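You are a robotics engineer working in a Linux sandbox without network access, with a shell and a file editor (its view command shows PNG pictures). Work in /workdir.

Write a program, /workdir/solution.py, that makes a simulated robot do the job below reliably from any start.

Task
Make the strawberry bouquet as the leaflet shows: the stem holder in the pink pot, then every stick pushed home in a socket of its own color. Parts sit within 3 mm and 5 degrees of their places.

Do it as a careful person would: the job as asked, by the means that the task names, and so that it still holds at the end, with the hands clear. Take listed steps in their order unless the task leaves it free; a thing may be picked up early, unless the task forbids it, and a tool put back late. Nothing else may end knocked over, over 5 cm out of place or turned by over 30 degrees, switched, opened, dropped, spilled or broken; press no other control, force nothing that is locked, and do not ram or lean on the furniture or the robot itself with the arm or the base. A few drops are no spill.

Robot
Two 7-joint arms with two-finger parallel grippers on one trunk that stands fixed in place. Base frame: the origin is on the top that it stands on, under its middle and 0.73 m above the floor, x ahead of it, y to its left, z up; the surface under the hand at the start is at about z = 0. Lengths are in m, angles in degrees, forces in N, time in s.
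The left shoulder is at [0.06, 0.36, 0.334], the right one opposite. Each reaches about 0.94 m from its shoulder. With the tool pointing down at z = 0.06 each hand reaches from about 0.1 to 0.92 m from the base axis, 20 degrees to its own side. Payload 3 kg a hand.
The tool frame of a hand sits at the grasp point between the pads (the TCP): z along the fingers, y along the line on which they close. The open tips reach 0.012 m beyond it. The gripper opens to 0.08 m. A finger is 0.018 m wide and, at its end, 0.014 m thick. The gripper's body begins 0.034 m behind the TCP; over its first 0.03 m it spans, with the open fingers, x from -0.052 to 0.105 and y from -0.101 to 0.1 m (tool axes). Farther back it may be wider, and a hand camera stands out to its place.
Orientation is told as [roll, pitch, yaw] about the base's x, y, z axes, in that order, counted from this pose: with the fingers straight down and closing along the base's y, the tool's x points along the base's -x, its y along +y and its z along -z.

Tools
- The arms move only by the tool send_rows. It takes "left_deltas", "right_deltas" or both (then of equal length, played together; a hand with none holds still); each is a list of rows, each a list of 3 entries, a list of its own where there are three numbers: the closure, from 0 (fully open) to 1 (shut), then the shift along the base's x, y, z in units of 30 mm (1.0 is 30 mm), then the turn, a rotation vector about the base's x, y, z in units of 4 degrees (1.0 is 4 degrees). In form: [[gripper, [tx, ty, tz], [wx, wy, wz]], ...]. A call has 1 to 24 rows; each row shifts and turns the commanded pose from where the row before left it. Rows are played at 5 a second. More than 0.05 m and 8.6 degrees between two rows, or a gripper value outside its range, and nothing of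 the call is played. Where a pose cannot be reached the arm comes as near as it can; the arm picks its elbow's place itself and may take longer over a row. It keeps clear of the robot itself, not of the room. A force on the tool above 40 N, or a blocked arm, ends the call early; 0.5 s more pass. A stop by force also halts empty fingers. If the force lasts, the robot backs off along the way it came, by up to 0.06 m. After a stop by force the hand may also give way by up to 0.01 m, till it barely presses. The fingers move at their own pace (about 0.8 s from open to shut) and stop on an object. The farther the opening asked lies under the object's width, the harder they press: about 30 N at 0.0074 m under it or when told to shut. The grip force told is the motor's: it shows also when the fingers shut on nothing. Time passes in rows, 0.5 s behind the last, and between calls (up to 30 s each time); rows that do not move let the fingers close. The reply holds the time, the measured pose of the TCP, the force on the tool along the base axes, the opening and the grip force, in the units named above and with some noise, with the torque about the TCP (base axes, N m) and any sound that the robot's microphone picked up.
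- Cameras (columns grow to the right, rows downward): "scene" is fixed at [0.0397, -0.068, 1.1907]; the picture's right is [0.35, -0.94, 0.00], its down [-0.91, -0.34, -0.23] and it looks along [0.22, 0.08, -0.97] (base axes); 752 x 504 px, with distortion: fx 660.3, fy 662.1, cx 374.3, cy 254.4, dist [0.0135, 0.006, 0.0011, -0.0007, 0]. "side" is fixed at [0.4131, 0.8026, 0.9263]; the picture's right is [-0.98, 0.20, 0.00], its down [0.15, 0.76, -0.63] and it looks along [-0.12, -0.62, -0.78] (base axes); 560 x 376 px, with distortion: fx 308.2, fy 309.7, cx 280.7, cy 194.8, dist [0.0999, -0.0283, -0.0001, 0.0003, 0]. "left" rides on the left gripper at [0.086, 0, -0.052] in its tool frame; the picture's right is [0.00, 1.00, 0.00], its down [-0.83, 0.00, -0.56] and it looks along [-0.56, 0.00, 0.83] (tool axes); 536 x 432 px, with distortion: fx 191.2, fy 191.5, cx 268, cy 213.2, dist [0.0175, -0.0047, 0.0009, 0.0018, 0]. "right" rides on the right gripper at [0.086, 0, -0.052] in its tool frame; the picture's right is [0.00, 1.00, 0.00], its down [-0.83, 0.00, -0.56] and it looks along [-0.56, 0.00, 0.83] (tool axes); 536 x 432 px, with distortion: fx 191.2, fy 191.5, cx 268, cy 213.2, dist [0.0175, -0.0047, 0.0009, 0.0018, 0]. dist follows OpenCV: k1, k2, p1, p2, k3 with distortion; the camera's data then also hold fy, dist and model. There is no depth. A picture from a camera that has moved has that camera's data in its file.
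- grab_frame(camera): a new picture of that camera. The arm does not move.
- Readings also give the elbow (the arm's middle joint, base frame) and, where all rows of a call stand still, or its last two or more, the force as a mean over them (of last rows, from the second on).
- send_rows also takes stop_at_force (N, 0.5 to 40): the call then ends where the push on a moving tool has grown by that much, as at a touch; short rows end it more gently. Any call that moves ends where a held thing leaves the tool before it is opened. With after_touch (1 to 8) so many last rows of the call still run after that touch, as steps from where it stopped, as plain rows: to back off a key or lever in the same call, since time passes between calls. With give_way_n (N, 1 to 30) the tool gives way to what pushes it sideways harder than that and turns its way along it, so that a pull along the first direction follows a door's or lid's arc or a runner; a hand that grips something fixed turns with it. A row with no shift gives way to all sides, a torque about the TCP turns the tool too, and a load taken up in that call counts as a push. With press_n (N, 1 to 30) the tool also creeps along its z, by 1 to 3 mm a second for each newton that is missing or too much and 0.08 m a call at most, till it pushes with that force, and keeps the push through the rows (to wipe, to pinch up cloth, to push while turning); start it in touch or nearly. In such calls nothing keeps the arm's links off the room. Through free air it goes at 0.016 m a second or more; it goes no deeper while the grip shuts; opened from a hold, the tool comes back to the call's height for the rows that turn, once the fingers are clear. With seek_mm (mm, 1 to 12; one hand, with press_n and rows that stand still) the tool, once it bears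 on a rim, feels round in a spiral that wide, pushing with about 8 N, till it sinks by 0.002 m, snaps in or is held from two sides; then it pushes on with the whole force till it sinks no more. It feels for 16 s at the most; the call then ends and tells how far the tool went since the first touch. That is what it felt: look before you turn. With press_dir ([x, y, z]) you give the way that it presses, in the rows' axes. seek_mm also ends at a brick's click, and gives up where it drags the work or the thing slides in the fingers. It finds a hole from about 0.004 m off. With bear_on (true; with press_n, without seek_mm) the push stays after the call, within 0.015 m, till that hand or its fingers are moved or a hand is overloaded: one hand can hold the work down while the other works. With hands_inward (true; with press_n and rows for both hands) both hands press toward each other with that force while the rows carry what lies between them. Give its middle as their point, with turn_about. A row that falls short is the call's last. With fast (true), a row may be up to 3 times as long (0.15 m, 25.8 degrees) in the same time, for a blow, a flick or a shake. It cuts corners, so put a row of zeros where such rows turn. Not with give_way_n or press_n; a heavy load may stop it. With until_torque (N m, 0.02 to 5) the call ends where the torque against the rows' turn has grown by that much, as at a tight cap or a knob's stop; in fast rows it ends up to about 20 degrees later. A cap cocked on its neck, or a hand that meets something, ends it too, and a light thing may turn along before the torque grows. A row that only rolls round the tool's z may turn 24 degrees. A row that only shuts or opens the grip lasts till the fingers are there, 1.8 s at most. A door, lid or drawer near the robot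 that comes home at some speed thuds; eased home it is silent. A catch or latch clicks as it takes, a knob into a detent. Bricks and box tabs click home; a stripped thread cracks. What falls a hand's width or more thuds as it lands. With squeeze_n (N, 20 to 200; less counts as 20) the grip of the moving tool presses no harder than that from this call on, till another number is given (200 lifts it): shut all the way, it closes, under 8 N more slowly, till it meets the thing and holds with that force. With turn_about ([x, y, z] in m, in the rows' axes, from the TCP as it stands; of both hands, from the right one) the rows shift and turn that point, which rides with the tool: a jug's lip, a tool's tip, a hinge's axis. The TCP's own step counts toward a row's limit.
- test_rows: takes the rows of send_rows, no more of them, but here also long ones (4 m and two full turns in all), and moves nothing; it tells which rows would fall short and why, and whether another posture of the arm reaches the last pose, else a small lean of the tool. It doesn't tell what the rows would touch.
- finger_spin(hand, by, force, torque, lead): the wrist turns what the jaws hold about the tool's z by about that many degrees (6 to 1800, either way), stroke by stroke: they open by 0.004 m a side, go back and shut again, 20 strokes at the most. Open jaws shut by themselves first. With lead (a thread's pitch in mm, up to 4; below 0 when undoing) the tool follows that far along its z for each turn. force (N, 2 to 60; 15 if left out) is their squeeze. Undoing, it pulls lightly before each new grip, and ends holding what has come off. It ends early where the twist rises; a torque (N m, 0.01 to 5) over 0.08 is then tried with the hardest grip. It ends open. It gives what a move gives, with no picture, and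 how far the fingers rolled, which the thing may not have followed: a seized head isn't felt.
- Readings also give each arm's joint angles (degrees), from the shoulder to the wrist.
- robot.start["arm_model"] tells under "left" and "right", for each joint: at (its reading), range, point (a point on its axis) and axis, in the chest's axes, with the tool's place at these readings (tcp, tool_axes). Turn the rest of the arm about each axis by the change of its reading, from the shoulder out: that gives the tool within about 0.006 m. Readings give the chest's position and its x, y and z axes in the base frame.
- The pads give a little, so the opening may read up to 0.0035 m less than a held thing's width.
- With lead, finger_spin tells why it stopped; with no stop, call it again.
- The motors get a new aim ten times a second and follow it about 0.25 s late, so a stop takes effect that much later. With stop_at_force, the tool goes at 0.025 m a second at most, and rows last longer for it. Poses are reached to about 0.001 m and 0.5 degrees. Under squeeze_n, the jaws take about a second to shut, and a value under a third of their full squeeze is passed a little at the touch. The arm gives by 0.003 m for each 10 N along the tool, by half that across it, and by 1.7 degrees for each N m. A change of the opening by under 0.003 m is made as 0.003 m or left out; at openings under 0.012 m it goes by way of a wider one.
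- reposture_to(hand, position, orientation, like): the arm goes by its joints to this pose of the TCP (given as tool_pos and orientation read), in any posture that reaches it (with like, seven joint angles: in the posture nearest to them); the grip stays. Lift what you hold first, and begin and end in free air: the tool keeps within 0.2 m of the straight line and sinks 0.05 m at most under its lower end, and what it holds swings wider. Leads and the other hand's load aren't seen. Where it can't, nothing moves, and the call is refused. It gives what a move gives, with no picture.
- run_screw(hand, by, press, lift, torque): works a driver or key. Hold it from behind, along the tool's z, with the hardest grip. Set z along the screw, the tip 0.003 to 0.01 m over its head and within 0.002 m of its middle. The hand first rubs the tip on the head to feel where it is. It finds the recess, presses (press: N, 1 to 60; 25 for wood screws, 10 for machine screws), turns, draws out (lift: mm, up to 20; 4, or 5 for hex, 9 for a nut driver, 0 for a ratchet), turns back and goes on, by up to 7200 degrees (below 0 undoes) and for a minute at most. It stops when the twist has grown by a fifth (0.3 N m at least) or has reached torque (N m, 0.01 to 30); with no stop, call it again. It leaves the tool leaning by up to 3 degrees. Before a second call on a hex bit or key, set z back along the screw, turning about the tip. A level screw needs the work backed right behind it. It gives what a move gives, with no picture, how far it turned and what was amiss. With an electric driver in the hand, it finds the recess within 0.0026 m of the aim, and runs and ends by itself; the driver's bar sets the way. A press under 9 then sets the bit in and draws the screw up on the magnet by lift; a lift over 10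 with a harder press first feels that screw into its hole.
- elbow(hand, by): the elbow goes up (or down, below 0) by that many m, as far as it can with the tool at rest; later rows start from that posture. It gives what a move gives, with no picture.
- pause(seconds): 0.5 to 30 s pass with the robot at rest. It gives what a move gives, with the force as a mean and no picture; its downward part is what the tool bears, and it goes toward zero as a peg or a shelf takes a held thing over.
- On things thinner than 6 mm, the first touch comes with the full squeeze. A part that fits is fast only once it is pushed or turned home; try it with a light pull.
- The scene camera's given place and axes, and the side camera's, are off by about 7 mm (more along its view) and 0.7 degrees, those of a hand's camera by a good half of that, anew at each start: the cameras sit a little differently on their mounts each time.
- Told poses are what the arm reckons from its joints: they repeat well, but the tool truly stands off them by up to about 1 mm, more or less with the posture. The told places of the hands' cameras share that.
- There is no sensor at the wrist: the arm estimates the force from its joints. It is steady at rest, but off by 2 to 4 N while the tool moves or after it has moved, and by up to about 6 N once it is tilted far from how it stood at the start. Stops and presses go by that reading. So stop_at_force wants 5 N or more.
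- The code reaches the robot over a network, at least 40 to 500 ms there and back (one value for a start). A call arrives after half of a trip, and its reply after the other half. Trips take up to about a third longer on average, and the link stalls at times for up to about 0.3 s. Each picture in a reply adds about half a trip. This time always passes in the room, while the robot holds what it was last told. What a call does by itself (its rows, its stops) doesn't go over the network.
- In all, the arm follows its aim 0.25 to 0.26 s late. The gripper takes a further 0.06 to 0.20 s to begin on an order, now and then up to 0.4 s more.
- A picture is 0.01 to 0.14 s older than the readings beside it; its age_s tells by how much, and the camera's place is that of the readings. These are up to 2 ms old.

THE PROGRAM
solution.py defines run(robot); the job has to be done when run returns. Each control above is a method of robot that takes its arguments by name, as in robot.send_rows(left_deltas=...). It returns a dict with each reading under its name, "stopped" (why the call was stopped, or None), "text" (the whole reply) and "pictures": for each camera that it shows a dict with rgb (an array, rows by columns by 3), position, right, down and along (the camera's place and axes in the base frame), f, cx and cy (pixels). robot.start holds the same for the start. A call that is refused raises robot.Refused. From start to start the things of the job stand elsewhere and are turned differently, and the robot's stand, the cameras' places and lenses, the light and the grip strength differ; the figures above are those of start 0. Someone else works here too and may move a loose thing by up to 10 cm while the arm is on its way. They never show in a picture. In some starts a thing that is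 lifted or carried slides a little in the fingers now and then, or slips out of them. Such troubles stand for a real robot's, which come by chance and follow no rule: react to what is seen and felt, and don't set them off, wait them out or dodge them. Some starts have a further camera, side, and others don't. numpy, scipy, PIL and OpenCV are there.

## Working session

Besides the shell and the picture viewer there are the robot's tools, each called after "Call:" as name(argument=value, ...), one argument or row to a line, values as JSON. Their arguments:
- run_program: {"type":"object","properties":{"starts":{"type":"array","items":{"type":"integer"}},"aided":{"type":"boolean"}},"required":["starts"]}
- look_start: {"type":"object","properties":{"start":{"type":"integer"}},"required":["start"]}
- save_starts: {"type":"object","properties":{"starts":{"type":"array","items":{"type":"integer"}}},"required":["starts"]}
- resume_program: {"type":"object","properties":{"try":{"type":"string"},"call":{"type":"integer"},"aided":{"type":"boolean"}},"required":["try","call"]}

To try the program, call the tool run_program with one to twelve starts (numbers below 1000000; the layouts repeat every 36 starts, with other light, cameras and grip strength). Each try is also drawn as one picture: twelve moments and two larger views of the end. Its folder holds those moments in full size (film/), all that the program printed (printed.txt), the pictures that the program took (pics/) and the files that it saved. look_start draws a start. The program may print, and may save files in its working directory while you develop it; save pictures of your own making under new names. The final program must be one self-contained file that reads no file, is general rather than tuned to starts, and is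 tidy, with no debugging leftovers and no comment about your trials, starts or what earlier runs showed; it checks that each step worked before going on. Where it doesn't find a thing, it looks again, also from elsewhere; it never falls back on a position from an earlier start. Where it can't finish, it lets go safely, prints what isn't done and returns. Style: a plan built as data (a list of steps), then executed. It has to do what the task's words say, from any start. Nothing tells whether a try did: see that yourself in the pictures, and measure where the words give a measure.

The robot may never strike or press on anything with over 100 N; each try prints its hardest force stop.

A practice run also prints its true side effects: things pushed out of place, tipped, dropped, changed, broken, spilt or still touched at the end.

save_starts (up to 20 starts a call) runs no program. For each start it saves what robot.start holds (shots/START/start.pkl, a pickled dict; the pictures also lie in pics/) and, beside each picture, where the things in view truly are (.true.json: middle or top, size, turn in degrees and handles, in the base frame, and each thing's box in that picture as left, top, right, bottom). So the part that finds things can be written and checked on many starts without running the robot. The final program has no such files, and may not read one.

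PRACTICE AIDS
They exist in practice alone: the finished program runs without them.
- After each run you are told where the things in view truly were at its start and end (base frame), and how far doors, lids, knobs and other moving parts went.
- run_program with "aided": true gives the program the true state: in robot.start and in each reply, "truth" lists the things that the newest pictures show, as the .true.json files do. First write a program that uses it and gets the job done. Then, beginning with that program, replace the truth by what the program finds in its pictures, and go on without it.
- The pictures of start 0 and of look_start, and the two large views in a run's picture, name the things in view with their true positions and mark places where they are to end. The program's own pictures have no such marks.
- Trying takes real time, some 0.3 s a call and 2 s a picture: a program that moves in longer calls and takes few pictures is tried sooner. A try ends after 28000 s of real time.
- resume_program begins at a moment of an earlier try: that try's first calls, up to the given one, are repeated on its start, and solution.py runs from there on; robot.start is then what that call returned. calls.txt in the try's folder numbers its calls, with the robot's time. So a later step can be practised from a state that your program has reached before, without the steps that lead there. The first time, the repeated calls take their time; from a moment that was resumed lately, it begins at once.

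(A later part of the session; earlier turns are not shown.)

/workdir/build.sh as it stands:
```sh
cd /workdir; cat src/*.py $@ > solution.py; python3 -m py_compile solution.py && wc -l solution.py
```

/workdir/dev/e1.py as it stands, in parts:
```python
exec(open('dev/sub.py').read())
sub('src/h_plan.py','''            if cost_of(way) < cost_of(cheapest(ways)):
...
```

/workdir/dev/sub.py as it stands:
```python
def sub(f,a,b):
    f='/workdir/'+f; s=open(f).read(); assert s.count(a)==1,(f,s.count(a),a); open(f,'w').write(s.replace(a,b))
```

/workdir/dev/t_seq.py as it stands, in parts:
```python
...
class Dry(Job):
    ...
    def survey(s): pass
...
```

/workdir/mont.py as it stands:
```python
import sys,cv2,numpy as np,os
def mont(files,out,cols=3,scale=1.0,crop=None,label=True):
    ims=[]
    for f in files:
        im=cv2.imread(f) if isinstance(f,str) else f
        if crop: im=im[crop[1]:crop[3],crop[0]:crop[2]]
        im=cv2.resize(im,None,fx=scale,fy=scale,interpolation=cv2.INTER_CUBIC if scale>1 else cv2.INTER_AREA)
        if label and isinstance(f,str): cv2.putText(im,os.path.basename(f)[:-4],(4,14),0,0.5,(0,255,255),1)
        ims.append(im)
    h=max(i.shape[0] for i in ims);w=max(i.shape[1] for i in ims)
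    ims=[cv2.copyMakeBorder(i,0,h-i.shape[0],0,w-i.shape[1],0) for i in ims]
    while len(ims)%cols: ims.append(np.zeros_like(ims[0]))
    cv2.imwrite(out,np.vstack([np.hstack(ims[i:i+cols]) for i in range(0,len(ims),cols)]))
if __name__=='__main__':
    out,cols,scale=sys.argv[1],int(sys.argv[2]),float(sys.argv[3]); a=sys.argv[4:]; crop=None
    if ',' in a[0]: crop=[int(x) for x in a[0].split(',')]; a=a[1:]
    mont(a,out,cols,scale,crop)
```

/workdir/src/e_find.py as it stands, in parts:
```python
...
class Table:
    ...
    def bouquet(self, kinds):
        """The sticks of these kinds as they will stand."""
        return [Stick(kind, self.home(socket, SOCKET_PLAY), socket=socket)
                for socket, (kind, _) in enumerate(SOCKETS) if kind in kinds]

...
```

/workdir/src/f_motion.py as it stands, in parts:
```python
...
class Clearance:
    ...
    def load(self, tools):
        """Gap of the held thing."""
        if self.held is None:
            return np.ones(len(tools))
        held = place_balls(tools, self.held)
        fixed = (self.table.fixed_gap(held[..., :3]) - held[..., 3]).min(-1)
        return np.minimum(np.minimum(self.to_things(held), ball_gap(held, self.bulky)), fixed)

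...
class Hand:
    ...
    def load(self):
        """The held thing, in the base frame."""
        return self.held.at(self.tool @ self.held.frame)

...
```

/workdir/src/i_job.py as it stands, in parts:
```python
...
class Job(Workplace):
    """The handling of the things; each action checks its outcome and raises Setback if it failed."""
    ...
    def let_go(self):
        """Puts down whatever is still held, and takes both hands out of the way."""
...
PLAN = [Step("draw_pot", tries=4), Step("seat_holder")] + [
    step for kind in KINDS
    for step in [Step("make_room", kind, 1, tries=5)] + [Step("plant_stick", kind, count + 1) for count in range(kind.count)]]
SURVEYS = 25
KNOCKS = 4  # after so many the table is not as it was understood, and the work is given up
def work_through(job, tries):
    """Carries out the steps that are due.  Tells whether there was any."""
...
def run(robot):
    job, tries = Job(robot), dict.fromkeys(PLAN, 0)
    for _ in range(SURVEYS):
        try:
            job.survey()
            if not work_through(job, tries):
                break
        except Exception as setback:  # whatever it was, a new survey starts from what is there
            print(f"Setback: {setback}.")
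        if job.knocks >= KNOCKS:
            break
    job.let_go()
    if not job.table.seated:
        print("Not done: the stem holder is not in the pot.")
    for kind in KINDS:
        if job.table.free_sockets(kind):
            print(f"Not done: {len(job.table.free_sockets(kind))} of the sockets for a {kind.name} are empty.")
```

```bash
cd /workdir; cat dev/t_seq.py; cat dev/par.sh; cat dev/hook.py
```

```text
exec(open('/workdir/dev/env.py').read())
# plays the whole plan on the fitted models, with perfect execution
def desc(w): return '%s%s%d(%.1f)'%(w.hand.name[0],'H' if w.grasp.on_head else 'S',round(w.grasp.settings[1]/DEG),w.cost)
class Dry(Job):
    def __init__(s,k):
        s.table=load_table(k); s.hands=fake_hands(k); s.shunned=[]; s.out=[]; s.route_fail=0; s.attempts=0; s.views={}
    def survey(s): pass
    def clearance(s,hand,things=None):
        o=s.other(hand); b=o.arm.balls(o.posture,o.opening)
        if o.held: b=np.vstack([b,place_balls(o.arm.tool(o.posture),o.held.balls())])
        return Clearance(hand.arm,s.table,s.table.obstacles() if things is None else things,hand.opening,b,hand.held and hand.held.balls())
    def travel(s,hand,posture,things=None):
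        if np.abs(hand.posture-posture).max()<.01: return
        r=s.clearance(hand,things).route(hand.posture,posture)
        if r is None: s.out.append('NOROUTE')
        elif len(r)>3: s.out.append('~%d'%len(r))
        hand.posture=posture
    def go(s,hand,*goals):
        t=hand.arm.follow(hand.posture,*goals)
        if t is None: s.out.append('NOFOLLOW'); i,q=hand.arm.solve(goals[-1]); hand.posture=q[np.argmin(norm(q-hand.posture))]
        else: hand.posture=t[-1]
    def take(s,w,thing):
        w.hand.held=Stick(thing.kind,invert(w.grasp.tool)) if thing.kind else make_holder(invert(w.grasp.tool)); w.hand.opening=float(w.grasp.width); w.hand.measured=0; w.hand.on_head=bool(w.grasp.on_head); s.attempts=0
    def pick(s,w):
        s.park(s.other(w.hand)); w.hand.opening=min(w.hand.opening,float(w.grasp.opening)); s.travel(w.hand,w.posture); s.go(w.hand,w.tool,*shifted(w.tool,np.array(w.exit)))
        s.take(w,w.thing); s.table.remove(w.thing); s.out.append('| '+(w.thing.kind.colour[0] if w.thing.kind else 'holder')+':'+desc(w)+'*'*(len(w.exit)>1))
    def hand_over(s,giver,going_on):
        ws=s.planner.hand_over(giver,going_on)
        if not ws: raise Setback('no meeting')
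        t=s.other(giver); s.park(t); s.travel(giver,ws[0].posture); s.travel(t,ws[1].posture); s.go(t,ws[1].tool); s.take(ws[1],giver.held); giver.held=None; giver.opening+=.014
        s.go(giver,backed(ws[0].tool)); s.park(giver); s.out.append('>'+desc(ws[1]))
    def insert(s,w):
        h=w.hand; s.park(s.other(h)); out=s.table.home(w.socket)[:3,2]; hi=s.farther(h,w.posture,out*.03); s.travel(h,w.posture if hi is None else hi); s.go(h,w.tool,backed(w.tool,BACK_OFF))
        s.table.sticks.append(Stick(h.held.kind,w.tool@h.held.frame,socket=w.socket)); h.held=None; h.opening+=.01; s.out.append('%d(%.1f)%s'%(w.socket,w.cost,'_'*(hi is None))); return True
    def drag(s,w):
        s.park(s.other(w.hand)); w.hand.opening=float(w.grasp.opening); s.travel(w.hand,w.posture); e=shifted(w.tool,w.exit[0]); s.go(w.hand,w.tool,e,backed(e)); s.park(w.hand)
        w.thing.frame=shifted(w.thing.frame,w.exit[0]); s.out.append('DRAG%s%s(%.1f)'%(w.thing.kind.colour,np.round(w.exit[0][:2],2),w.cost))
    def measure_hold(s,h): h.measured=0; return True
    def unload(s):
        h=s.loaded; w=s.planner.lay_down(h,12*DEG)
        if not w and h.held.kind: s.hand_over(h,for_laying_down); h=s.other(h); w=s.planner.lay_down(h,12*DEG)
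        if not w: raise Setback('NOLAY')
        s.park(s.other(h))
        s.travel(h,w.posture); s.table.sticks.append(Stick(h.held.kind,w.tool@h.held.frame)); s.out.append('LAY%s(%.1f)'%(np.round(w.tool[:2,3],2),w.cost)); h.held=None; return True
    def seat_holder(s):
        h=s.fetch(lambda:[s.table.holder],anyhow); w=s.planner.seat(h); s.travel(h,w.posture)
        s.table.holder=make_holder(w.tool@h.held.frame); h.held=None
    def draw_pot(s):
        w=s.planner.draw_pot([s.table.pot.position]); s.sh=w.exit[0] if w else np.zeros(3)
        if w: s.travel(w.hand,w.posture); s.park(w.hand); s.table.pot.frame=shifted(s.table.pot.frame,s.sh)
if __name__=='__main__':
  for k in map(int,sys.argv[1:]):
    j=Dry(k); t=time.time()
    for step in PLAN:
        try:
            if step.due(j.table): step.carry_out(j)
        except Setback as e:
            j.out.append('!!! '+str(e))
            for h in j.hands.values(): h.held=None
        except Exception as e: import traceback; print(k,traceback.format_exc()[-500:]); break
    import re
    open(f'/tmp/seq{k}.txt','w').write(' '.join(j.out)); o=' '.join(j.out); c=[float(x) for x in re.findall(r'\((-?[\d.]+)\)',o)]
    print(k,'%.0fs'%(time.time()-t),'shift',(j.sh[:2]*1e3).round(),'handovers',o.count('>'),'lays',o.count('LAY'),'drags',o.count('DRAG'),'noroute',o.count('NOROUTE'),'nofollow',o.count('NOFOLLOW'),'worst',sorted(c)[-3:],[x for x in j.out if '!!!' in x],flush=True)
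# par.sh script ks... : runs script over the ks on two cores
export OMP_NUM_THREADS=1; cd /workdir; S=$1; shift; printf '%s\n' "$@" | xargs -P2 -I{} python3 $S {} 2>&1


# ======== development hook (not part of the final program)
import pickle as _pk, time as _tm, traceback as _tb
_run = run
_L = dict(calls=[], events=[], pics=0, truth=None, t=0)
def _say(*a): print('%d' % _L['t'], *a, flush=True)
def _r(v, n=1): return str((np.round(np.asarray(v, float), n) + 0).tolist()).replace(' ', '').replace('0.', '.' if n > 1 else '0.')
class _Rec:
    def __init__(s, robot): s._robot = robot; s.start = robot.start; s.Refused = robot.Refused
    def __getattr__(s, name):
        def f(**kw):
            r = getattr(s._robot, name)(**kw)
            keep = {k: v for k, v in r.items() if k != 'pictures'}
            if name == 'grab_frame':
                _L['pics'] += 1; _L['truth'] = r.get('truth')
                keep['pictures'] = {c: {k: v for k, v in p.items() if k != 'rgb'} for c, p in r['pictures'].items()}
            _L['t'] = r.get('time_s', _L['t']); _L['calls'].append((name, kw, keep))
            return r
        return f
def _true(thing, frame=None):
    if not _L['truth']: return ''
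    t = thing.at(thing.frame if frame is None else frame)
    if t.kind:
        c = [x for x in _L['truth'] if x['name'].startswith(t.kind.name)]
        if not c: return 'true ?'
        d = [t.tip + t.axis * x['size'][2] / 2 - x['centre'] for x in c]; i = int(np.argmin(norm(np.array(d))))
        return 'err %s tilt %.0f' % (_r(d[i] * 1e3), np.degrees(np.arccos(t.axis[2])) - c[i]['tilt']) if norm(d[i]) < .05 else 'true ?'
    c = [x for x in _L['truth'] if x['name'] == ('stem holder' if len(t.solids) > 1 else 'pink pot')]
    return 'err %s' % _r((t.position + t.axis * c[0]['size'][2] / 2 - c[0]['centre']) * 1e3) if c else 'true ?'
def _name(t): return t.kind.colour if t.kind else 'holder' if len(t.solids) > 1 else 'pot'
def _thing(t): return dict(name=_name(t), frame=t.frame, hinge=t.hinge, leeway=t.leeway, racked=getattr(t, 'racked', 0), socket=getattr(t, 'socket', None))
def _view(v): return dict(pic=v.pic, told=v.told, cam=v.camera.frame, green=v.green, shaded=v.shaded, wobble=v.wobble.frame, open=cv2.imencode('.png', (v.open > .5).astype('u1'))[1])
def _wrap(cls, name):
    def deco(g):
        f = getattr(cls, name); setattr(cls, name, lambda self, *a, **k: g(f, self, *a, **k))
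    return deco
@_wrap(Workplace, 'look')
def _(f, s, *a, **k):
    v = f(s, *a, **k); v.pic = _L['pics']; v.green = v.camera.green; return v
def _ev(t, v): return 'ev %.2f %s' % (evidence(t, v), _r([*support(t, [v], .5), coloured(t, v)] if t.kind else [], 2))
@_wrap(Workplace, 'call')
def _(f, s, c, **k):
    r = f(s, c, **k)
    if r and 'force' not in r: _say('   stop:', r[:150]); _L['events'].append(dict(what='stop', call=c, args=k, calls=len(_L['calls']), text=r))
    return r
@_wrap(Workplace, 'survey')
def _(f, s):
    n = _L['pics']
    try: f(s)
    except Setback: raise
    except Exception: print('BUG', _tb.format_exc()); raise
    T = s.table
    _say('SURVEY pics %d-%d' % (n + 1, _L['pics']), 'sticks', len(T.sticks), 'loose', sum(not x.standing for x in T.sticks), 'planted', sum(x.socket is not None for x in T.sticks), 'seated', T.seated)
    _L['events'].append(dict(what='survey', pics=(n + 1, _L['pics']), calls=len(_L['calls']), cams={h: (s.cameras[h].frame, s.cameras[h].green) for h in HANDS}, held=[h.held and _thing(h.held) for h in s.hands.values()], walls=(T.right, T.left, T.front), pot=T.pot.frame, holder=T.holder and T.holder.frame, racks=[r.frame for r in T.racks], leaflet=T.leaflet.frame, sticks=[(KINDS.index(x.kind), x.frame, x.racked, x.socket) for x in T.sticks]))
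@_wrap(Workplace, 'spot')
def _(f, s, t, view, *g, **k):
    if 'play' in k: return f(s, t, view, *g, **k)
    b = t.at(g[0][0]) if g else t; r = f(s, t, view, *g, **k); x = r or b; V = s.shown(t, view, x)
    _say('    see#%d' % view.pic, _name(t), '' if r else 'NOT SEEN', _ev(x, V), 'd', _r((x.position - b.position) * 1e3), '%.0fdeg' % (angle_between(x.axis, b.axis) / DEG), _true(x))
    _L['events'].append(dict(what='find', before=_thing(b), after=_thing(x), ok=bool(r), views=[_view(V)], truth=_L['truth'])); return r
@_wrap(Workplace, 'stands')
def _(f, s, t, view):
    b = t.at(t.frame); V = s.shown(t, view); r = f(s, t, view)
    _say('    stands#%d' % view.pic, r, _ev(t, V), 'lean %.1f' % (angle_between(t.axis, b.axis) / DEG), 'roll %.1f' % ((offset(s.table.home(t.socket), t.frame)[1] @ t.axis / DEG + 90) % 180 - 90) if t.kind.flat else '', _true(t))
    _L['events'].append(dict(what='find', before=_thing(b), after=_thing(t), ok=bool(r), views=[_view(V)], truth=_L['truth'])); return r
@_wrap(Workplace, 'refit_hold')
def _(f, s, h, view, re, *g):
    b = h.held; tool = h.tool; t, V = f(s, h, view, re, *g)
    _say('    hold#%d' % view.pic, 'was %.2f' % evidence(b, V), _ev(t, V), *(('at', _r(t.position * 1e3), 'tip', _r(t.tip * 1e3 if t.kind else t.axis * 57), _true(t, tool @ t.frame)) if len(re) > 3 else ()), *(('dtip', _r((t.tip - b.tip) * 1e3), 'TIP' if shows_tip(V, t) else '') if t.kind else ()))
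    _L['events'].append(dict(what='hold', before=_thing(b), after=_thing(t), views=[_view(V)], tool=tool, truth=_L['truth'])); return t, V
@_wrap(Workplace, 'look_across')
def _(f, s, h):
    v = _L['across'] = f(s, h); return v
@_wrap(Workplace, 'find_load')
def _(f, s, h):
    b = h.load; r = f(s, h); x = h.load; v = _L.pop('across')
    if v is None: _say('    across: no viewpoint'); return r
    V = s.shown(h.held, v, x); d = (invert(h.tool) @ v.frame)[:3, 3]
    _say('    across#%d' % v.pic, _name(x), '' if r else 'NOT SEEN', 'ev %.2f' % evidence(x, V, .1), _r([*support(x, [V], .1), coloured(x, V)], 2), 'd', _r((x.position - b.position) @ h.tool[:3, :3] * 1e3), '%.0fdeg' % (angle_between(x.axis, b.axis) / DEG), 'eye', _r(d, 2), _true(x))
    _L['events'].append(dict(what='across', before=_thing(b), after=_thing(x), ok=bool(r), views=[_view(V)], hand=h.name, tool=h.tool, calls=len(_L['calls']), truth=_L['truth'])); return r
@_wrap(Job, 'take_aim')
def _(f, s, w, far):
    r = f(s, w, far); m = r[0].frame @ SOCKETS[w.socket][1]; d = w.hand.load.tip - m[:3, 3]; x = unit(across(w.hand.tool[:3, 0], m[:3, 2]))
    if not far: _say('    off', _r(np.array([d @ x, d @ np.cross(m[:3, 2], x), d @ m[:3, 2]]) * 1e3), 'ang %.1f' % (angle_between(w.hand.load.axis, m[:3, 2]) / DEG))
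    return r
@_wrap(Job, 'ease')
def _(f, s, h, goal, *a, **k):
    r = f(s, h, goal, *a, **k)
    if r: _say('    touch short %.1f' % (r * 1e3))
    return r
def _grasp(what, w, t): _say(what, w.hand.name, _name(t), _r(t.position, 3), 'set', _r(w.grasp.settings / GRASP_UNITS, 0).replace('.0', ''), 'cost %.1f' % w.cost, 'exit', w.exit and len(w.exit), 'call', len(_L['calls']))
@_wrap(Job, 'pick')
def _(f, s, w):
    _grasp('  PICK', w, w.thing); return f(s, w)
@_wrap(Job, 'go_in')
def _(f, s, w, seen):
    if not w.exit: _grasp('  TAKE', w, w.thing)
    return f(s, w, seen)
@_wrap(Job, 'shut')
def _(f, s, w, *a):
    r = f(s, w, *a); _say('    shut %.1f of %.1f' % (w.hand.opening * 1e3, w.grasp.width * 1e3), 'grips', s.readings['left_grip_force'], s.readings['right_grip_force']); return r
@_wrap(Job, 'drag')
def _(f, s, w):
    _say('DRAG', w.hand.name, _name(w.thing), _r(w.thing.position, 3), 'by', _r(w.exit[0], 3), 'z', _r(w.tool[:3, 2], 2), 'cost %.1f' % w.cost, 'call', len(_L['calls'])); return f(s, w)
@_wrap(Planner, 'draw_pot')
def _(f, s, *a):
    w = f(s, *a)
    if w: _say('DRAW', w.hand.name, _r(w.thing.position, 3), 'by', _r(w.exit[0], 3), 'at', _r(w.tool[:3, 3] - w.thing.position, 3), 'cost %.1f' % w.cost, 'call', len(_L['calls']))
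    return w
@_wrap(Job, 'insert')
def _(f, s, w):
    _say('  INSERT', w.hand.name, w.socket, 'cost %.1f' % w.cost, 'call', len(_L['calls'])); return f(s, w)
@_wrap(Job, 'leave_standing')
def _(f, s, h, t):
    if h.held: _L['events'].append(dict(what='release', hand=h.name, thing=_thing(h.load)))
    else: _say('    REGRIP %.1f' % (h.opening * 1e3))
    return f(s, h, t)
@_wrap(Job, 'set_down')
def _(f, s, w, t):
    _say('  SET DOWN', _r(t[:3, 3], 3), 'call', len(_L['calls'])); return f(s, w, t)
@_wrap(Job, 'release')
def _(f, s, h, *a):
    if h.held: _L['events'].append(dict(what='release', hand=h.name, thing=_thing(h.load)))
    return f(s, h, *a)
_wt = work_through
def work_through(*a):
    try: return _wt(*a)
    except Setback: raise
    except Exception: print('BUG', _tb.format_exc()); raise
def run(robot):
    import sys, io
    out, t0 = sys.stdout, _tm.process_time()
    sys.stdout = log = open('log.txt', 'w')
    try: _run(_Rec(robot))
    except Exception: print(_tb.format_exc())
    finally: sys.stdout = out
    log.close(); text = open('log.txt').read()
    _pk.dump(dict(start={k: v for k, v in robot.start.items()}, **_L), open('rec.pkl', 'wb'))
    lines = text.splitlines()
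    print('\n'.join(l[:110] for l in lines if l[:1].isalpha())[-300:]); print('t %.0f cpu %.0f calls %d pics %d mem %d' % (_L['t'], _tm.process_time() - t0, len(_L['calls']), _L['pics'], __import__('resource').getrusage(0).ru_maxrss / 1024))
```

```bash
cd /workdir; python3 - <<'E'
exec(open('dev/sub.py').read())
sub('src/i_job.py','''    job, tries = Job(robot), dict.fromkeys(PLAN, 0)
    for _ in range(SURVEYS):
        try:
            job.survey()
            if not work_through(job, tries):
                break
        except Exception as setback:  # whatever it was, a new survey starts from what is there
            print(f"Setback: {setback}.")
        if job.knocks >= KNOCKS:
            break
    job.let_go()
''','''    job, tries, checked = Job(robot), dict.fromkeys(PLAN, 0), False
    for _ in range(SURVEYS):
        try:
            job.survey()
            checked = not work_through(job, tries)
        except Exception as setback:  # whatever it was, a new survey starts from what is there
            print(f"Setback: {setback}.")
        if checked or job.knocks >= KNOCKS:
            break
    job.let_go()
    if not checked:
        print("Not done: the last look over the bouquet.")
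''')
sub('src/i_job.py','SURVEYS = 25','SURVEYS = 45')
E
bash build.sh dev/hook.py; (time bash dev/par.sh dev/t_seq.py $(seq 0 35)) > /tmp/seq_all.txt 2>&1 &
sleep 1; grep -n -v '^[0-9]*     ' runs/036_start193/log.txt | cut -c1-150 | tail -150
```

```text
2768 solution.py
1:51 SURVEY pics 1-14 sticks 17 loose 7 planted 0 seated False
2:51   PICK left holder [.45,.111,.0] set [0,0,0,0,0,0,0] cost 0.1 exit 1 call 36
7:84   SET DOWN [.331,-.04,.097] call 45
10:95   PICK left gold [.334,-.298,.119] set [0,10,315,0,4,0,8] cost 1.8 exit 1 call 50
14:118   INSERT left 0 cost 0.0 call 60
24:137   PICK left white [.275,-.295,.12] set [0,-20,120,0,4,0,8] cost 0.9 exit 1 call 70
28:158   INSERT left 4 cost 0.0 call 78
38:177   PICK left white [.276,-.356,.12] set [0,0,150,0,4,0,8] cost 1.5 exit 1 call 88
42:202   INSERT left 1 cost 0.1 call 98
52:221   PICK left white [.213,-.236,.016] set [55,110,225,0,2,0,9] cost 4.2 exit 1 call 108
55:254    stop: refused: it found no way there; nothing moved
58:Another way is needed: the stick cannot be made out between the hands.
61:Another way is needed: the stick cannot be made out between the hands.
64:308   TAKE right white [.395,-.027,.273] set [0,20,255,0,4,0,8] cost 0.8 exit None call 145
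67:326   INSERT right 2 cost 0.1 call 154
77:346   PICK left white [.35,-.181,.017] set [103,109,-163,0,6,1,9] cost 7.5 exit 1 call 164
83:398   TAKE right white [.433,-.056,.379] set [0,-10,225,0,4,0,8] cost 0.9 exit None call 190
86:414   INSERT right 3 cost 0.0 call 198
101:439   PICK left red [.395,-.295,.148] set [0,10,180,0,4,0,8] cost 0.6 exit 1 call 214
105:467   INSERT left 5 cost 0.0 call 226
115:485   PICK left red [.394,-.355,.148] set [0,10,180,0,4,0,8] cost 0.7 exit 1 call 236
119:504   INSERT left 6 cost 0.1 call 244
129:519   PICK left red [.333,-.353,.148] set [0,0,180,0,4,0,8] cost 0.7 exit 1 call 253
133:537   INSERT left 8 cost 0.0 call 261
143:556   PICK right red [.5,-.129,.007] set [93,91,90,6,8,-1,9] cost 8.8 exit 1 call 271
149:594   TAKE left red [.414,.05,.391] set [0,20,180,0,4,0,8] cost 1.8 exit None call 291
152:614   INSERT left 7 cost 0.3 call 300
164:646   PICK right pink [.27,.212,.092] set [0,-10,225,0,4,0,8] cost 0.8 exit 1 call 316
168:677   INSERT right 11 cost 0.2 call 327
178:697   PICK left pink [.331,.21,.092] set [0,-10,285,0,4,0,8] cost 0.8 exit 1 call 338
182:723   INSERT left 16 cost 0.1 call 348
192:742   PICK left pink [.352,.268,.092] set [0,-20,315,0,4,0,8] cost 0.7 exit 1 call 359
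197:Setback: a thing is caught where it lies.
198:826 SURVEY pics 88-101 sticks 17 loose 3 planted 11 seated True
199:826   PICK left pink [.328,.283,.091] set [0,-20,330,0,4,0,8] cost 0.6 exit 1 call 410
204:Setback: a thing is caught where it lies.
205:912 SURVEY pics 103-116 sticks 17 loose 3 planted 11 seated True
206:912   PICK left pink [.354,.375,.092] set [0,-20,105,0,4,0,8] cost 0.6 exit 1 call 460
210:938   INSERT left 13 cost -0.0 call 468
220:957   PICK right pink [.333,.274,.091] set [0,-20,135,0,4,0,8] cost 0.7 exit 1 call 479
225:Setback: a thing is caught where it lies.
226:1050 SURVEY pics 123-136 sticks 17 loose 3 planted 12 seated True
227:1050   PICK left pink [.369,.337,.092] set [0,-20,0,0,4,0,8] cost 0.6 exit 1 call 534
231:1075   INSERT left 15 cost 0.1 call 542
241:1099   PICK right pink [.334,.278,.091] set [0,-30,315,0,4,0,8] cost 0.7 exit 1 call 554
243:Setback: a thing has moved.
244:1179 SURVEY pics 143-156 sticks 17 loose 4 planted 13 seated True
245:1179   PICK right pink [.329,.269,.092] set [0,-20,135,0,4,0,8] cost 0.7 exit 1 call 603
250:Setback: a thing is caught where it lies.
251:1266 SURVEY pics 158-171 sticks 17 loose 4 planted 13 seated True
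252:1266   PICK right pink [.356,.268,.092] set [0,-20,105,0,4,0,8] cost 0.7 exit 1 call 654
255:Setback: the right hand has lost its load.
256:1352 SURVEY pics 173-186 sticks 17 loose 4 planted 13 seated True
257:1352   PICK left pink [.376,.25,.092] set [0,-20,315,0,4,0,8] cost 0.6 exit 1 call 705
262:Setback: a thing is caught where it lies.
263:1433 SURVEY pics 188-201 sticks 17 loose 4 planted 13 seated True
264:1433   PICK left pink [.398,.248,.091] set [0,-20,0,0,4,0,8] cost 0.6 exit 1 call 752
268:Setback: the left hand has lost its load.
269:1520 SURVEY pics 203-216 sticks 17 loose 4 planted 13 seated True
270:1520   PICK right pink [.376,.23,.092] set [0,-20,75,0,4,0,8] cost 0.7 exit 1 call 802
274:Setback: the right hand has lost its load.
275:1610 SURVEY pics 218-231 sticks 17 loose 4 planted 13 seated True
276:1610   PICK left pink [.387,.205,.091] set [0,-20,300,0,4,0,8] cost 0.6 exit 1 call 853
281:Setback: a thing is caught where it lies.
282:1699 SURVEY pics 233-246 sticks 17 loose 4 planted 13 seated True
283:1699   PICK right pink [.4,.198,.092] set [0,-20,15,0,4,0,8] cost 0.6 exit 1 call 907
288:Setback: a thing is caught where it lies.
289:1790 SURVEY pics 248-261 sticks 17 loose 4 planted 13 seated True
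290:1790   PICK left pink [.398,.194,.092] set [0,-20,240,0,4,0,8] cost 0.6 exit 1 call 961
295:Setback: a thing is caught where it lies.
296:1872 SURVEY pics 263-276 sticks 17 loose 4 planted 13 seated True
297:1872   PICK right pink [.402,.168,.092] set [0,-30,315,0,4,0,8] cost 0.6 exit 1 call 1010
302:Setback: a thing is caught where it lies.
303:1957 SURVEY pics 278-291 sticks 17 loose 4 planted 13 seated True
304:1957   PICK right pink [.374,.169,.091] set [0,-20,0,0,4,0,8] cost 0.6 exit 1 call 1062
309:Setback: a thing is caught where it lies.
310:2050 SURVEY pics 293-306 sticks 17 loose 4 planted 13 seated True
311:2050   PICK right pink [.364,.163,.091] set [0,-20,75,0,4,0,8] cost 0.6 exit 1 call 1114
316:Setback: a thing is caught where it lies.
317:2144 SURVEY pics 308-321 sticks 17 loose 4 planted 13 seated True
318:2144   PICK right pink [.373,.143,.091] set [0,-30,315,0,4,0,8] cost 0.7 exit 1 call 1168
323:Setback: a thing is caught where it lies.
324:2231 SURVEY pics 323-336 sticks 17 loose 4 planted 13 seated True
325:2231   PICK right pink [.371,.143,.091] set [0,-30,120,0,4,0,8] cost 0.8 exit 1 call 1218
330:Setback: a thing is caught where it lies.
331:2326 SURVEY pics 338-351 sticks 16 loose 5 planted 11 seated True
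332:2326   PICK right white [.555,-.231,.019] set [40,-90,330,0,2,0,9] cost 5.7 exit 1 call 1271
333:Setback: the right hand was held up (stopped (right hand): the force on the tool passed its limit at 40 N (the readings are from after the stop); 
334:2410 SURVEY pics 352-365 sticks 17 loose 4 planted 13 seated True
335:2410   PICK left pink [.492,.387,.016] set [40,90,210,0,2,0,9] cost 3.5 exit 1 call 1322
340:2458   TAKE right pink [.366,.077,.35] set [0,-10,195,0,4,0,8] cost 1.2 exit None call 1339
343:2475   INSERT right 12 cost 0.2 call 1347
345:Another way is needed: the stick has slid in the fingers.
347:2488   INSERT right 12 cost 0.2 call 1354
349:Another way is needed: the stick has slid in the fingers.
351:2496   INSERT right 12 cost 0.3 call 1359
361:2511   PICK right pink [.194,.118,.016] set [40,90,135,0,2,0,9] cost 3.8 exit 1 call 1368
365:Another way is needed: the stick has turned in the fingers.
367:Another way is needed: the stick has turned in the fingers.
368:2567    stop: refused: it found no way there; nothing moved
370:Another way is needed: the stick has turned in the fingers.
373:2608   TAKE left pink [.443,-.039,.371] set [0,-30,150,0,4,0,8] cost 1.0 exit None call 1408
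376:2628   INSERT left 10 cost 0.2 call 1418
386:2644   PICK left pink [.321,.103,.016] set [40,-90,315,0,2,0,9] cost 5.3 exit 2 call 1428
392:2701   TAKE right pink [.382,.074,.309] set [0,-30,120,0,4,0,8] cost 1.7 exit None call 1454
395:2718   INSERT right 11 cost -0.0 call 1462
397:Another way is needed: the stick has slid in the fingers.
399:2729   INSERT right 11 cost 0.0 call 1469
401:Another way is needed: the stick has slid in the fingers.
403:2735   INSERT right 11 cost 0.0 call 1474
413:2750   PICK right pink [.516,-.185,.019] set [68,86,137,9,8,1,9] cost 7.6 exit 1 call 1483
420:2796   TAKE left pink [.384,-.002,.315] set [0,-20,135,0,4,0,8] cost 1.1 exit None call 1505
423:2817   INSERT left 16 cost 0.1 call 1516
425:Another way is needed: the stick has slid in the fingers.
427:2825   INSERT left 16 cost 0.1 call 1521
429:Another way is needed: the stick has slid in the fingers.
431:2830   INSERT left 16 cost 0.1 call 1526
441:2908 SURVEY pics 412-425 sticks 17 loose 0 planted 17 seated True
```

```bash
cd /workdir; sed -n 160,262p runs/036_start193/log.txt | cut -c1-170; ls runs/036_start193 runs/036_start193/film | head -40
```

```text
629     touch short 10.3
635     stands#75 True ev 0.70 [.79,.53,.73] lean 2.4 roll 2.6 
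641     REGRIP 11.5
646     stands#76 True ev 0.73 [.79,.6,.74] lean 1.1 roll -1.0 
646   PICK right pink [.27,.212,.092] set [0,-10,225,0,4,0,8] cost 0.8 exit 1 call 316
663     see#77 pink  ev 0.70 [.79,.5,.83] d [0.4,-2.7,0.4] 0deg 
668     shut 32.8 of 35.0 grips 0.0 18.8
677     hold#78 was 0.14 ev 0.68 [.67,.7,.81] at [-0.4,-0.2,2.9] tip [-13.1,-2.2,87.6]  dtip [2.0,-2.5,0.8] TIP
677   INSERT right 11 cost 0.2 call 327
684     hold#79 was 0.66 ev 0.66 [.62,.74,.75] dtip [-0.3,0.1,-0.1] 
684     see#79 pot  ev 0.61 [] d [-0.5,-0.1,-0.3] 0deg 
684     see#79 holder  ev 0.32 [] d [-0.3,-0.3,0.2] 0deg 
688     hold#80 was 0.67 ev 0.68 [.66,.71,.8] dtip [-0.4,0.2,0.0] 
688     see#80 pot  ev 0.73 [] d [-0.6,-0.4,-0.2] 0deg 
688     see#80 holder  ev 0.38 [] d [-0.4,-0.3,0.3] 0deg 
688     off [-0.3,-0.8,5.7] ang 0.3
692     touch short 9.2
697     stands#81 True ev 0.65 [.71,.54,.69] lean 3.7  
697   PICK left pink [.331,.21,.092] set [0,-10,285,0,4,0,8] cost 0.8 exit 1 call 338
709     see#82 pink  ev 0.70 [.79,.5,.73] d [0.1,-0.5,0.6] 0deg 
715     shut 32.5 of 35.0 grips 18.8 0.1
723     hold#83 was 0.42 ev 0.67 [.63,.75,.8] at [-1.0,1.4,3.7] tip [-14.9,0.7,88.2]  dtip [0.2,-0.2,0.3] TIP
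723   INSERT left 16 cost 0.1 call 348
731     hold#84 was 0.65 ev 0.68 [.69,.67,.72] dtip [-2.8,-0.3,-0.1] 
731     see#84 pot  ev 0.63 [] d [-0.5,-1.5,-0.1] 0deg 
731     see#84 holder  ev 0.35 [] d [0.5,-0.3,0.0] 0deg 
734     hold#85 was 0.61 ev 0.64 [.68,.57,.73] dtip [-3.3,-0.2,0.0] 
734     see#85 pot  ev 0.58 [] d [-1.0,-1.4,0.1] 0deg 
734     see#85 holder  ev 0.38 [] d [0.5,0.1,0.3] 0deg 
734     off [-0.3,0.7,5.1] ang 0.5
738     touch short 9.3
742     stands#86 True ev 0.69 [.7,.67,.76] lean 4.8  
742   PICK left pink [.352,.268,.092] set [0,-20,315,0,4,0,8] cost 0.7 exit 1 call 359
755     see#87 pink  ev 0.53 [.55,.5,.81] d [0.3,-0.2,0.7] 0deg 
762     shut 33.6 of 35.0 grips 18.7 0.0
763     touch short 95.8
764     touch short 13.4
Setback: a thing is caught where it lies.
826 SURVEY pics 88-101 sticks 17 loose 3 planted 11 seated True
826   PICK left pink [.328,.283,.091] set [0,-20,330,0,4,0,8] cost 0.6 exit 1 call 410
838     see#102 pink  ev 0.57 [.61,.5,.76] d [1.5,-3.1,0.9] 0deg 
844     shut 32.5 of 35.0 grips 16.7 0.0
845     touch short 110.2
846     touch short 1.0
Setback: a thing is caught where it lies.
912 SURVEY pics 103-116 sticks 17 loose 3 planted 11 seated True
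912   PICK left pink [.354,.375,.092] set [0,-20,105,0,4,0,8] cost 0.6 exit 1 call 460
924     see#117 pink  ev 0.59 [.63,.5,.74] d [-0.7,0.0,0.1] 0deg 
930     shut 31.6 of 35.0 grips 18.6 0.2
938     hold#118 was 0.49 ev 0.64 [.59,.74,.79] at [-0.4,0.8,3.6] tip [-28.1,0.1,84.6]  dtip [0.4,0.2,0.9] TIP
938   INSERT left 13 cost -0.0 call 468
946     hold#119 was 0.62 ev 0.70 [.74,.62,.73] dtip [-1.7,-0.7,-0.7] 
946     see#119 pot  ev 0.73 [] d [-2.9,0.8,-0.5] 0deg 
946     see#119 holder  ev 0.40 [] d [0.0,0.3,0.0] 0deg 
949     hold#120 was 0.62 ev 0.70 [.72,.64,.71] dtip [-1.4,-0.8,-0.6] 
949     see#120 pot  ev 0.65 [] d [-1.2,-0.1,-0.6] 0deg 
949     see#120 holder  ev 0.35 [] d [0.2,0.3,0.1] 0deg 
949     off [-1.2,1.3,5.2] ang 0.2
953     touch short 8.6
957     stands#121 True ev 0.65 [.72,.5,.79] lean 3.0  
957   PICK right pink [.333,.274,.091] set [0,-20,135,0,4,0,8] cost 0.7 exit 1 call 479
972     see#122 pink  ev 0.60 [.64,.5,.77] d [-0.2,1.3,0.6] 0deg 
978     shut 32.5 of 35.0 grips 0.2 12.0
980     touch short 98.9
981     touch short 11.4
Setback: a thing is caught where it lies.
1050 SURVEY pics 123-136 sticks 17 loose 3 planted 12 seated True
1050   PICK left pink [.369,.337,.092] set [0,-20,0,0,4,0,8] cost 0.6 exit 1 call 534
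1061     see#137 pink  ev 0.56 [.6,.5,.64] d [-1.5,-1.3,-0.2] 0deg 
1067     shut 32.5 of 35.0 grips 18.6 0.1
1075     hold#138 was 0.24 ev 0.54 [.43,.78,.8] at [-0.2,1.1,1.4] tip [-27.6,-2.1,82.5]  dtip [0.1,-2.0,-0.2] TIP
1075   INSERT left 15 cost 0.1 call 542
1086     hold#139 was 0.52 ev 0.57 [.58,.56,.79] dtip [-3.5,0.9,-0.7] 
1086     see#139 pot  ev 0.69 [] d [-0.3,-0.9,-0.1] 0deg 
1086     see#139 holder  ev 0.31 [] d [0.0,0.1,0.1] 0deg 
1089     hold#140 was 0.52 ev 0.55 [.52,.61,.79] dtip [-3.6,0.1,-0.5] 
1089     see#140 pot  ev 0.77 [] d [0.2,0.1,0.0] 0deg 
1089     see#140 holder  ev 0.33 [] d [0.1,0.2,0.1] 0deg 
1089     off [-2.1,1.5,5.6] ang 0.1
1094     touch short 8.3
1099     stands#141 True ev 0.55 [.58,.5,.78] lean 2.8  
1099   PICK right pink [.334,.278,.091] set [0,-30,315,0,4,0,8] cost 0.7 exit 1 call 554
1115     see#142 pink  ev 0.48 [.47,.5,.5] d [-2.4,-8.7,0.3] 0deg 
Setback: a thing has moved.
1179 SURVEY pics 143-156 sticks 17 loose 4 planted 13 seated True
1179   PICK right pink [.329,.269,.092] set [0,-20,135,0,4,0,8] cost 0.7 exit 1 call 603
1191     see#157 pink  ev 0.59 [.64,.5,.8] d [0.6,-0.1,0.3] 0deg 
1197     shut 33.0 of 35.0 grips 0.0 17.8
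1198     touch short 109.9
1199     touch short 1.3
Setback: a thing is caught where it lies.
1266 SURVEY pics 158-171 sticks 17 loose 4 planted 13 seated True
1266   PICK right pink [.356,.268,.092] set [0,-20,105,0,4,0,8] cost 0.7 exit 1 call 654
1278     see#172 pink  ev 0.60 [.65,.5,.69] d [0.7,0.0,-0.2] 0deg 
1284     shut 33.9 of 35.0 grips 0.0 18.9
Setback: the right hand has lost its load.
1352 SURVEY pics 173-186 sticks 17 loose 4 planted 13 seated True
1352   PICK left pink [.376,.25,.092] set [0,-20,315,0,4,0,8] cost 0.6 exit 1 call 705
1364     see#187 pink  ev 0.62 [.68,.5,.7] d [0.4,-0.1,-0.1] 0deg 
1370     shut 32.5 of 35.0 grips 18.3 0.1
1372     touch short 91.0
1373     touch short 19.6
Setback: a thing is caught where it lies.
runs/036_start193:
calls.txt
film
film.png
log.txt
pics
printed.txt
rec.pkl
solution.py

runs/036_start193/film:
00_0s.png
01_79s.png
02_129s.png
03_267s.png
04_520s.png
05_721s.png
06_987s.png
07_1217s.png
08_1664s.png
09_2274s.png
10_2522s.png
11_2909s.png
```

View /workdir/runs/036_start193/film.png

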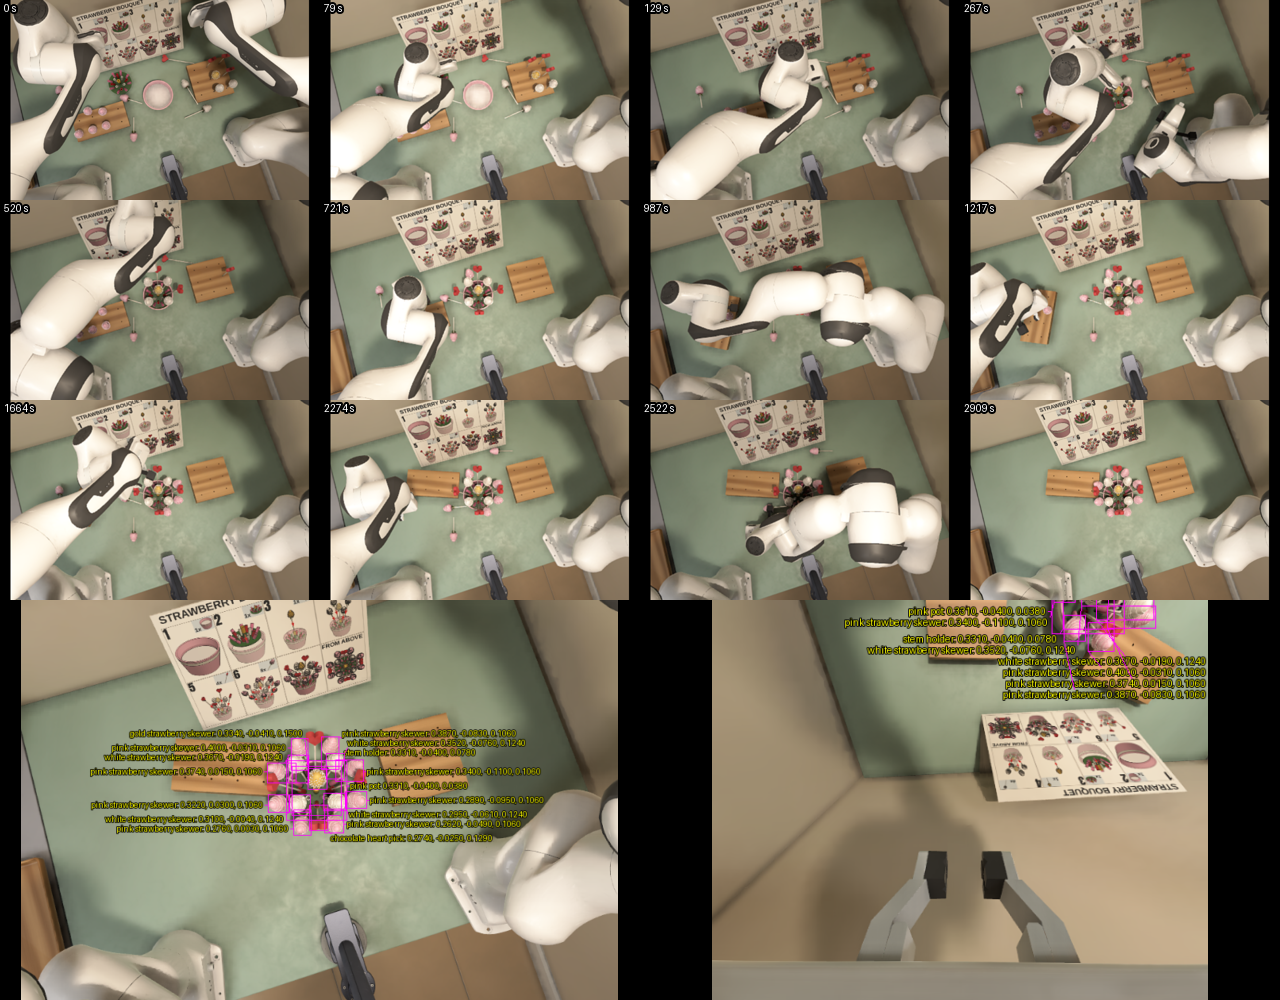

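```bash
cd /workdir; cat dev/p.py dev/cl.py; python3 dev/cl.py 036_start193 358 367 | cut -c1-330; python3 dev/p.py 036_start193 87 102 122 157
```

```text
exec(open('dev/rec.py').read())
R=rec(sys.argv[1]); pic(R,1)
ims=[]
for i in map(int,sys.argv[2:]):
    im=cv2.imread(R['F'][i]); cv2.putText(im,'#%d %s'%(i,R['F'][i].split('/')[-1]),(4,16),0,.6,(0,255,255),2); ims.append(im)
from mont import mont
mont(ims,'v/a.png',3 if len(ims)>4 else 2,1.0)
import pickle,sys,numpy as np
R=pickle.load(open(f'runs/{sys.argv[1]}/rec.pkl','rb'))
for i in range(int(sys.argv[2]),int(sys.argv[3])):
    c,kw,r=R['calls'][i]
    if c=='grab_frame': print(i+1,c,kw['camera']); continue
    h=kw.get('hand') or ('left' if 'left_deltas' in kw else 'right'); d=kw.get(h+'_deltas')
    print(i+1,r['time_s'],c[:6],h,d and (len(d),round(d[0][0],2),(np.sum([x[1] for x in d],0)*30).round(1).tolist()),{k:v for k,v in kw.items() if k[-2:]=='_n' or 'force' in k},r[h+'_tool_pos'],r[h+'_force'],r[h+'_opening'],str(r['stopped'] or '')[:90])
359 grab_frame left
360 746.8 repost left None {} [0.2882, -0.187, 0.2531] [-2.4, 0.1, 0.5] 0.0434 
361 749.1 repost left None {} [0.5627, 0.097, 0.401] [-0.5, 1.5, 0.8] 0.0434 
362 751.5 repost left None {} [0.5731, 0.4647, 0.5254] [-2.7, 0.0, 0.8] 0.0434 
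363 754.5 repost left None {} [0.3688, 0.2802, 0.1617] [0.1, -0.4, 0.5] 0.0434 
364 755.7 send_r left (1, 0.36, [0.0, 0.0, 0.0]) {'squeeze_n': 200} [0.3689, 0.2801, 0.1617] [0.1, -0.4, 0.5] 0.0515 
365 grab_frame left
366 759.9 send_r left (14, 0.36, [-15.9, -11.9, -66.4]) {'stop_at_force': 7} [0.3539, 0.2668, 0.096] [-3.0, 1.3, 2.2] 0.0515 
367 762.1 send_r left (1, 1.0, [0.0, 0.0, 0.0]) {'squeeze_n': 20} [0.3533, 0.2668, 0.0948] [-3.6, -12.9, 1.5] 0.0336 
```

View /workdir/v/a.png

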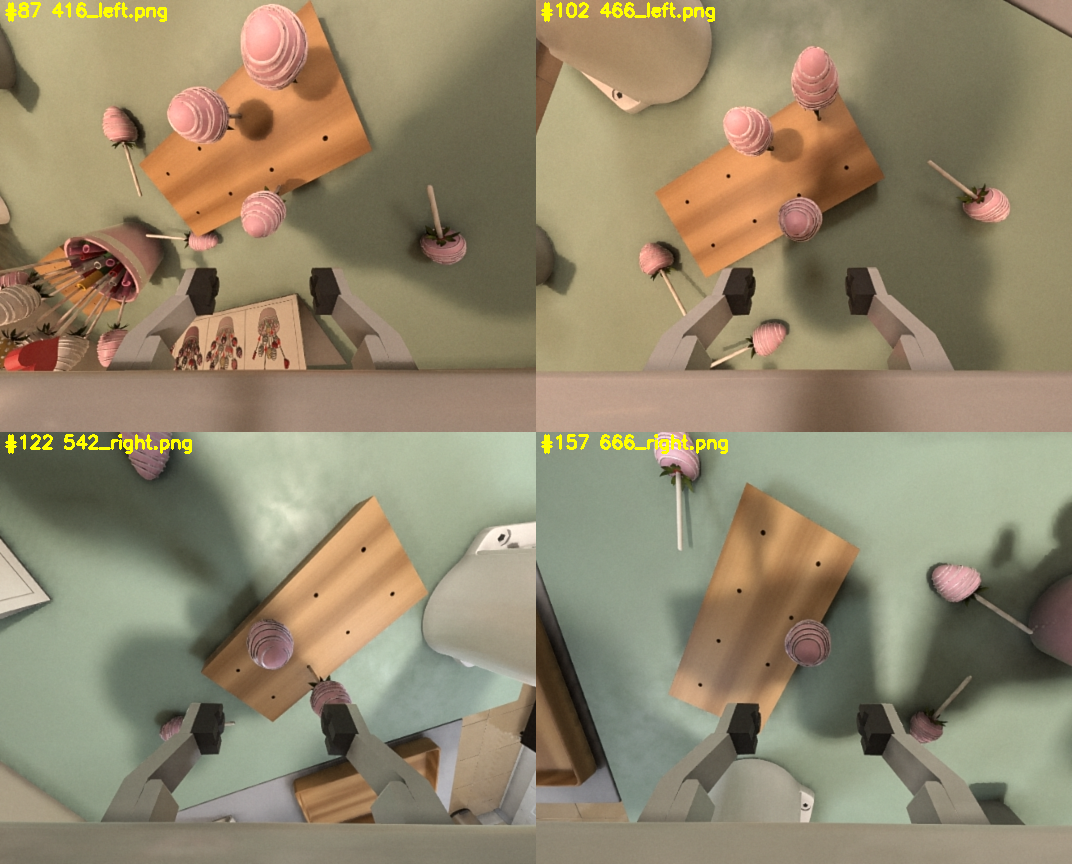

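```bash
cd /workdir; python3 dev/cl.py 036_start193 367 374 | cut -c1-250;  python3 dev/cl.py 036_start193 414 421 | cut -c1-250; python3 dev/cl.py 036_start193 484 491 | cut -c1-250; python3 - <<'E'
import pickle,numpy as np
R=pickle.load(open('runs/036_start193/rec.pkl','rb'))
for e in R['events']:
    if e['what']=='survey': print(e['pics'],[(np.round(r[:2,3],3).tolist(),round(np.degrees(np.arctan2(r[1,0],r[0,0])))) for r in e['racks']])
E
```

```text
368 763.9 send_r left (22, 1.0, [0.0, 0.0, 110.0]) {'stop_at_force': 15} [0.3526, 0.2672, 0.109] [-2.1, 3.7, -3.0] 0.0322 stopped in row 5 (left hand): the force on the tool changed by as much as was asked; the c
369 764.9 send_r left (3, 1.0, [0.7, -0.4, -14.2]) {'stop_at_force': 7} [0.3528, 0.2668, 0.1082] [2.9, 0.3, 0.1] 0.0322 stopped in row 1 (left hand): the force on the tool changed by as much as was asked; the c
370 767.1 send_r left (1, 0.47, [0.0, 0.0, 0.0]) {'squeeze_n': 200} [0.3532, 0.2672, 0.1083] [-1.4, -0.6, -0.2] 0.042 
371 770.2 send_r left (6, 0.47, [15.6, 13.0, 53.4]) {'stop_at_force': 20} [0.3689, 0.2808, 0.1624] [-1.3, 0.7, -0.3] 0.042 
372 773.2 repost left None {} [0.573, 0.4645, 0.5259] [-2.6, 2.0, 1.6] 0.042 
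373 776.5 repost left None {} [0.4481, 0.5176, 0.2037] [-0.9, -0.3, 2.2] 0.042 
374 grab_frame left
415 844.8 send_r left (1, 1.0, [0.0, 0.0, 0.0]) {'squeeze_n': 20} [0.3306, 0.2781, 0.0928] [-8.1, -6.5, 0.0] 0.0325 
416 845.8 send_r left (22, 1.0, [17.9, -9.5, 108.1]) {'stop_at_force': 15} [0.3309, 0.2784, 0.0926] [-0.6, 0.3, 1.8] 0.0322 stopped in row 1 (left hand): the force on the tool changed by as much as was asked; the c
417 846.8 send_r left (1, 1.0, [-0.3, -0.3, 0.2]) {'stop_at_force': 7} [0.3309, 0.2783, 0.0919] [-4.1, -4.8, 1.4] 0.0302 stopped in row 1 (left hand): the force on the tool changed by as much as was asked; the c
418 848.8 send_r left (1, 0.5, [0.0, 0.0, 0.0]) {'squeeze_n': 200} [0.3298, 0.2788, 0.0918] [-3.0, 1.7, 1.3] 0.04 
419 852.5 send_r left (7, 0.5, [22.2, -22.9, 61.3]) {'stop_at_force': 20} [0.3531, 0.2547, 0.1543] [0.0, 0.7, 2.2] 0.04 
420 855.5 repost left None {} [0.5732, 0.4643, 0.5255] [-2.9, 0.2, 1.0] 0.04 
421 858.4 repost left None {} [0.4759, 0.516, 0.2032] [-0.5, -0.6, 2.0] 0.04 
485 972.5 send_r right (1, 0.36, [0.0, 0.0, 0.0]) {'squeeze_n': 200} [0.3449, 0.2846, 0.1618] [-2.0, -0.6, -0.1] 0.0507 
486 grab_frame right
487 976.7 send_r right (14, 0.36, [-11.6, -8.3, -67.9]) {'stop_at_force': 7} [0.3343, 0.2757, 0.0948] [-1.3, -0.1, 0.6] 0.0507 
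488 978.3 send_r right (1, 1.0, [0.0, 0.0, 0.0]) {'squeeze_n': 20} [0.3341, 0.2761, 0.0924] [-2.8, 0.2, -4.9] 0.0325 
489 980.0 send_r right (23, 1.0, [7.0, -21.8, 107.6]) {'stop_at_force': 15} [0.3343, 0.2737, 0.1033] [-1.8, 0.0, -3.7] 0.0325 stopped in row 4 (right hand): the force on the tool changed by as much as was asked; the 
490 981.0 send_r right (3, 1.0, [-0.2, 2.4, -10.9]) {'stop_at_force': 7} [0.3347, 0.2732, 0.1034] [-7.7, 2.0, -9.2] 0.0328 stopped in row 1 (right hand): the force on the tool changed by as much as was asked; the 
491 983.8 send_r right (1, 0.46, [0.0, 0.0, 0.0]) {'squeeze_n': 200} [0.334, 0.2749, 0.102] [-2.7, -1.0, -0.2] 0.0426 
(1, 14) [([0.301, 0.241], 0), ([0.337, -0.297], -2)]
(88, 101) [([0.273, 0.279], -29), ([0.337, -0.297], -2)]
(103, 116) [([0.285, 0.307], -63), ([0.336, -0.297], -2)]
(123, 136) [([0.331, 0.327], 61), ([0.337, -0.297], -2)]
(143, 156) [([0.331, 0.327], 61), ([0.337, -0.297], -2)]
(158, 171) [([0.355, 0.33], 65), ([0.337, -0.297], -2)]
(173, 186) [([0.364, 0.31], 74), ([0.337, -0.297], -2)]
(188, 201) [([0.407, 0.311], 57), ([0.336, -0.297], -2)]
(203, 216) [([0.383, 0.292], 58), ([0.337, -0.297], -2)]
(218, 231) [([0.399, 0.264], 52), ([0.337, -0.297], -2)]
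(233, 246) [([0.421, 0.257], 45), ([0.337, -0.297], -2)]
(248, 261) [([0.421, 0.251], 42), ([0.337, -0.296], -2)]
(263, 276) [([0.427, 0.224], 41), ([0.336, -0.297], -2)]
(278, 291) [([0.422, 0.21], 14), ([0.337, -0.297], -2)]
(293, 306) [([0.402, 0.213], 27), ([0.336, -0.297], -2)]
(308, 321) [([0.435, 0.168], -2), ([0.337, -0.297], -2)]
(323, 336) [([0.434, 0.155], -14), ([0.337, -0.297], -2)]
(338, 351) [([0.452, 0.141], -21), ([0.336, -0.297], -2)]
(352, 365) [([0.452, 0.14], -21), ([0.336, -0.297], -2)]
(412, 425) [([0.452, 0.141], -21), ([0.337, -0.296], -2)]
```

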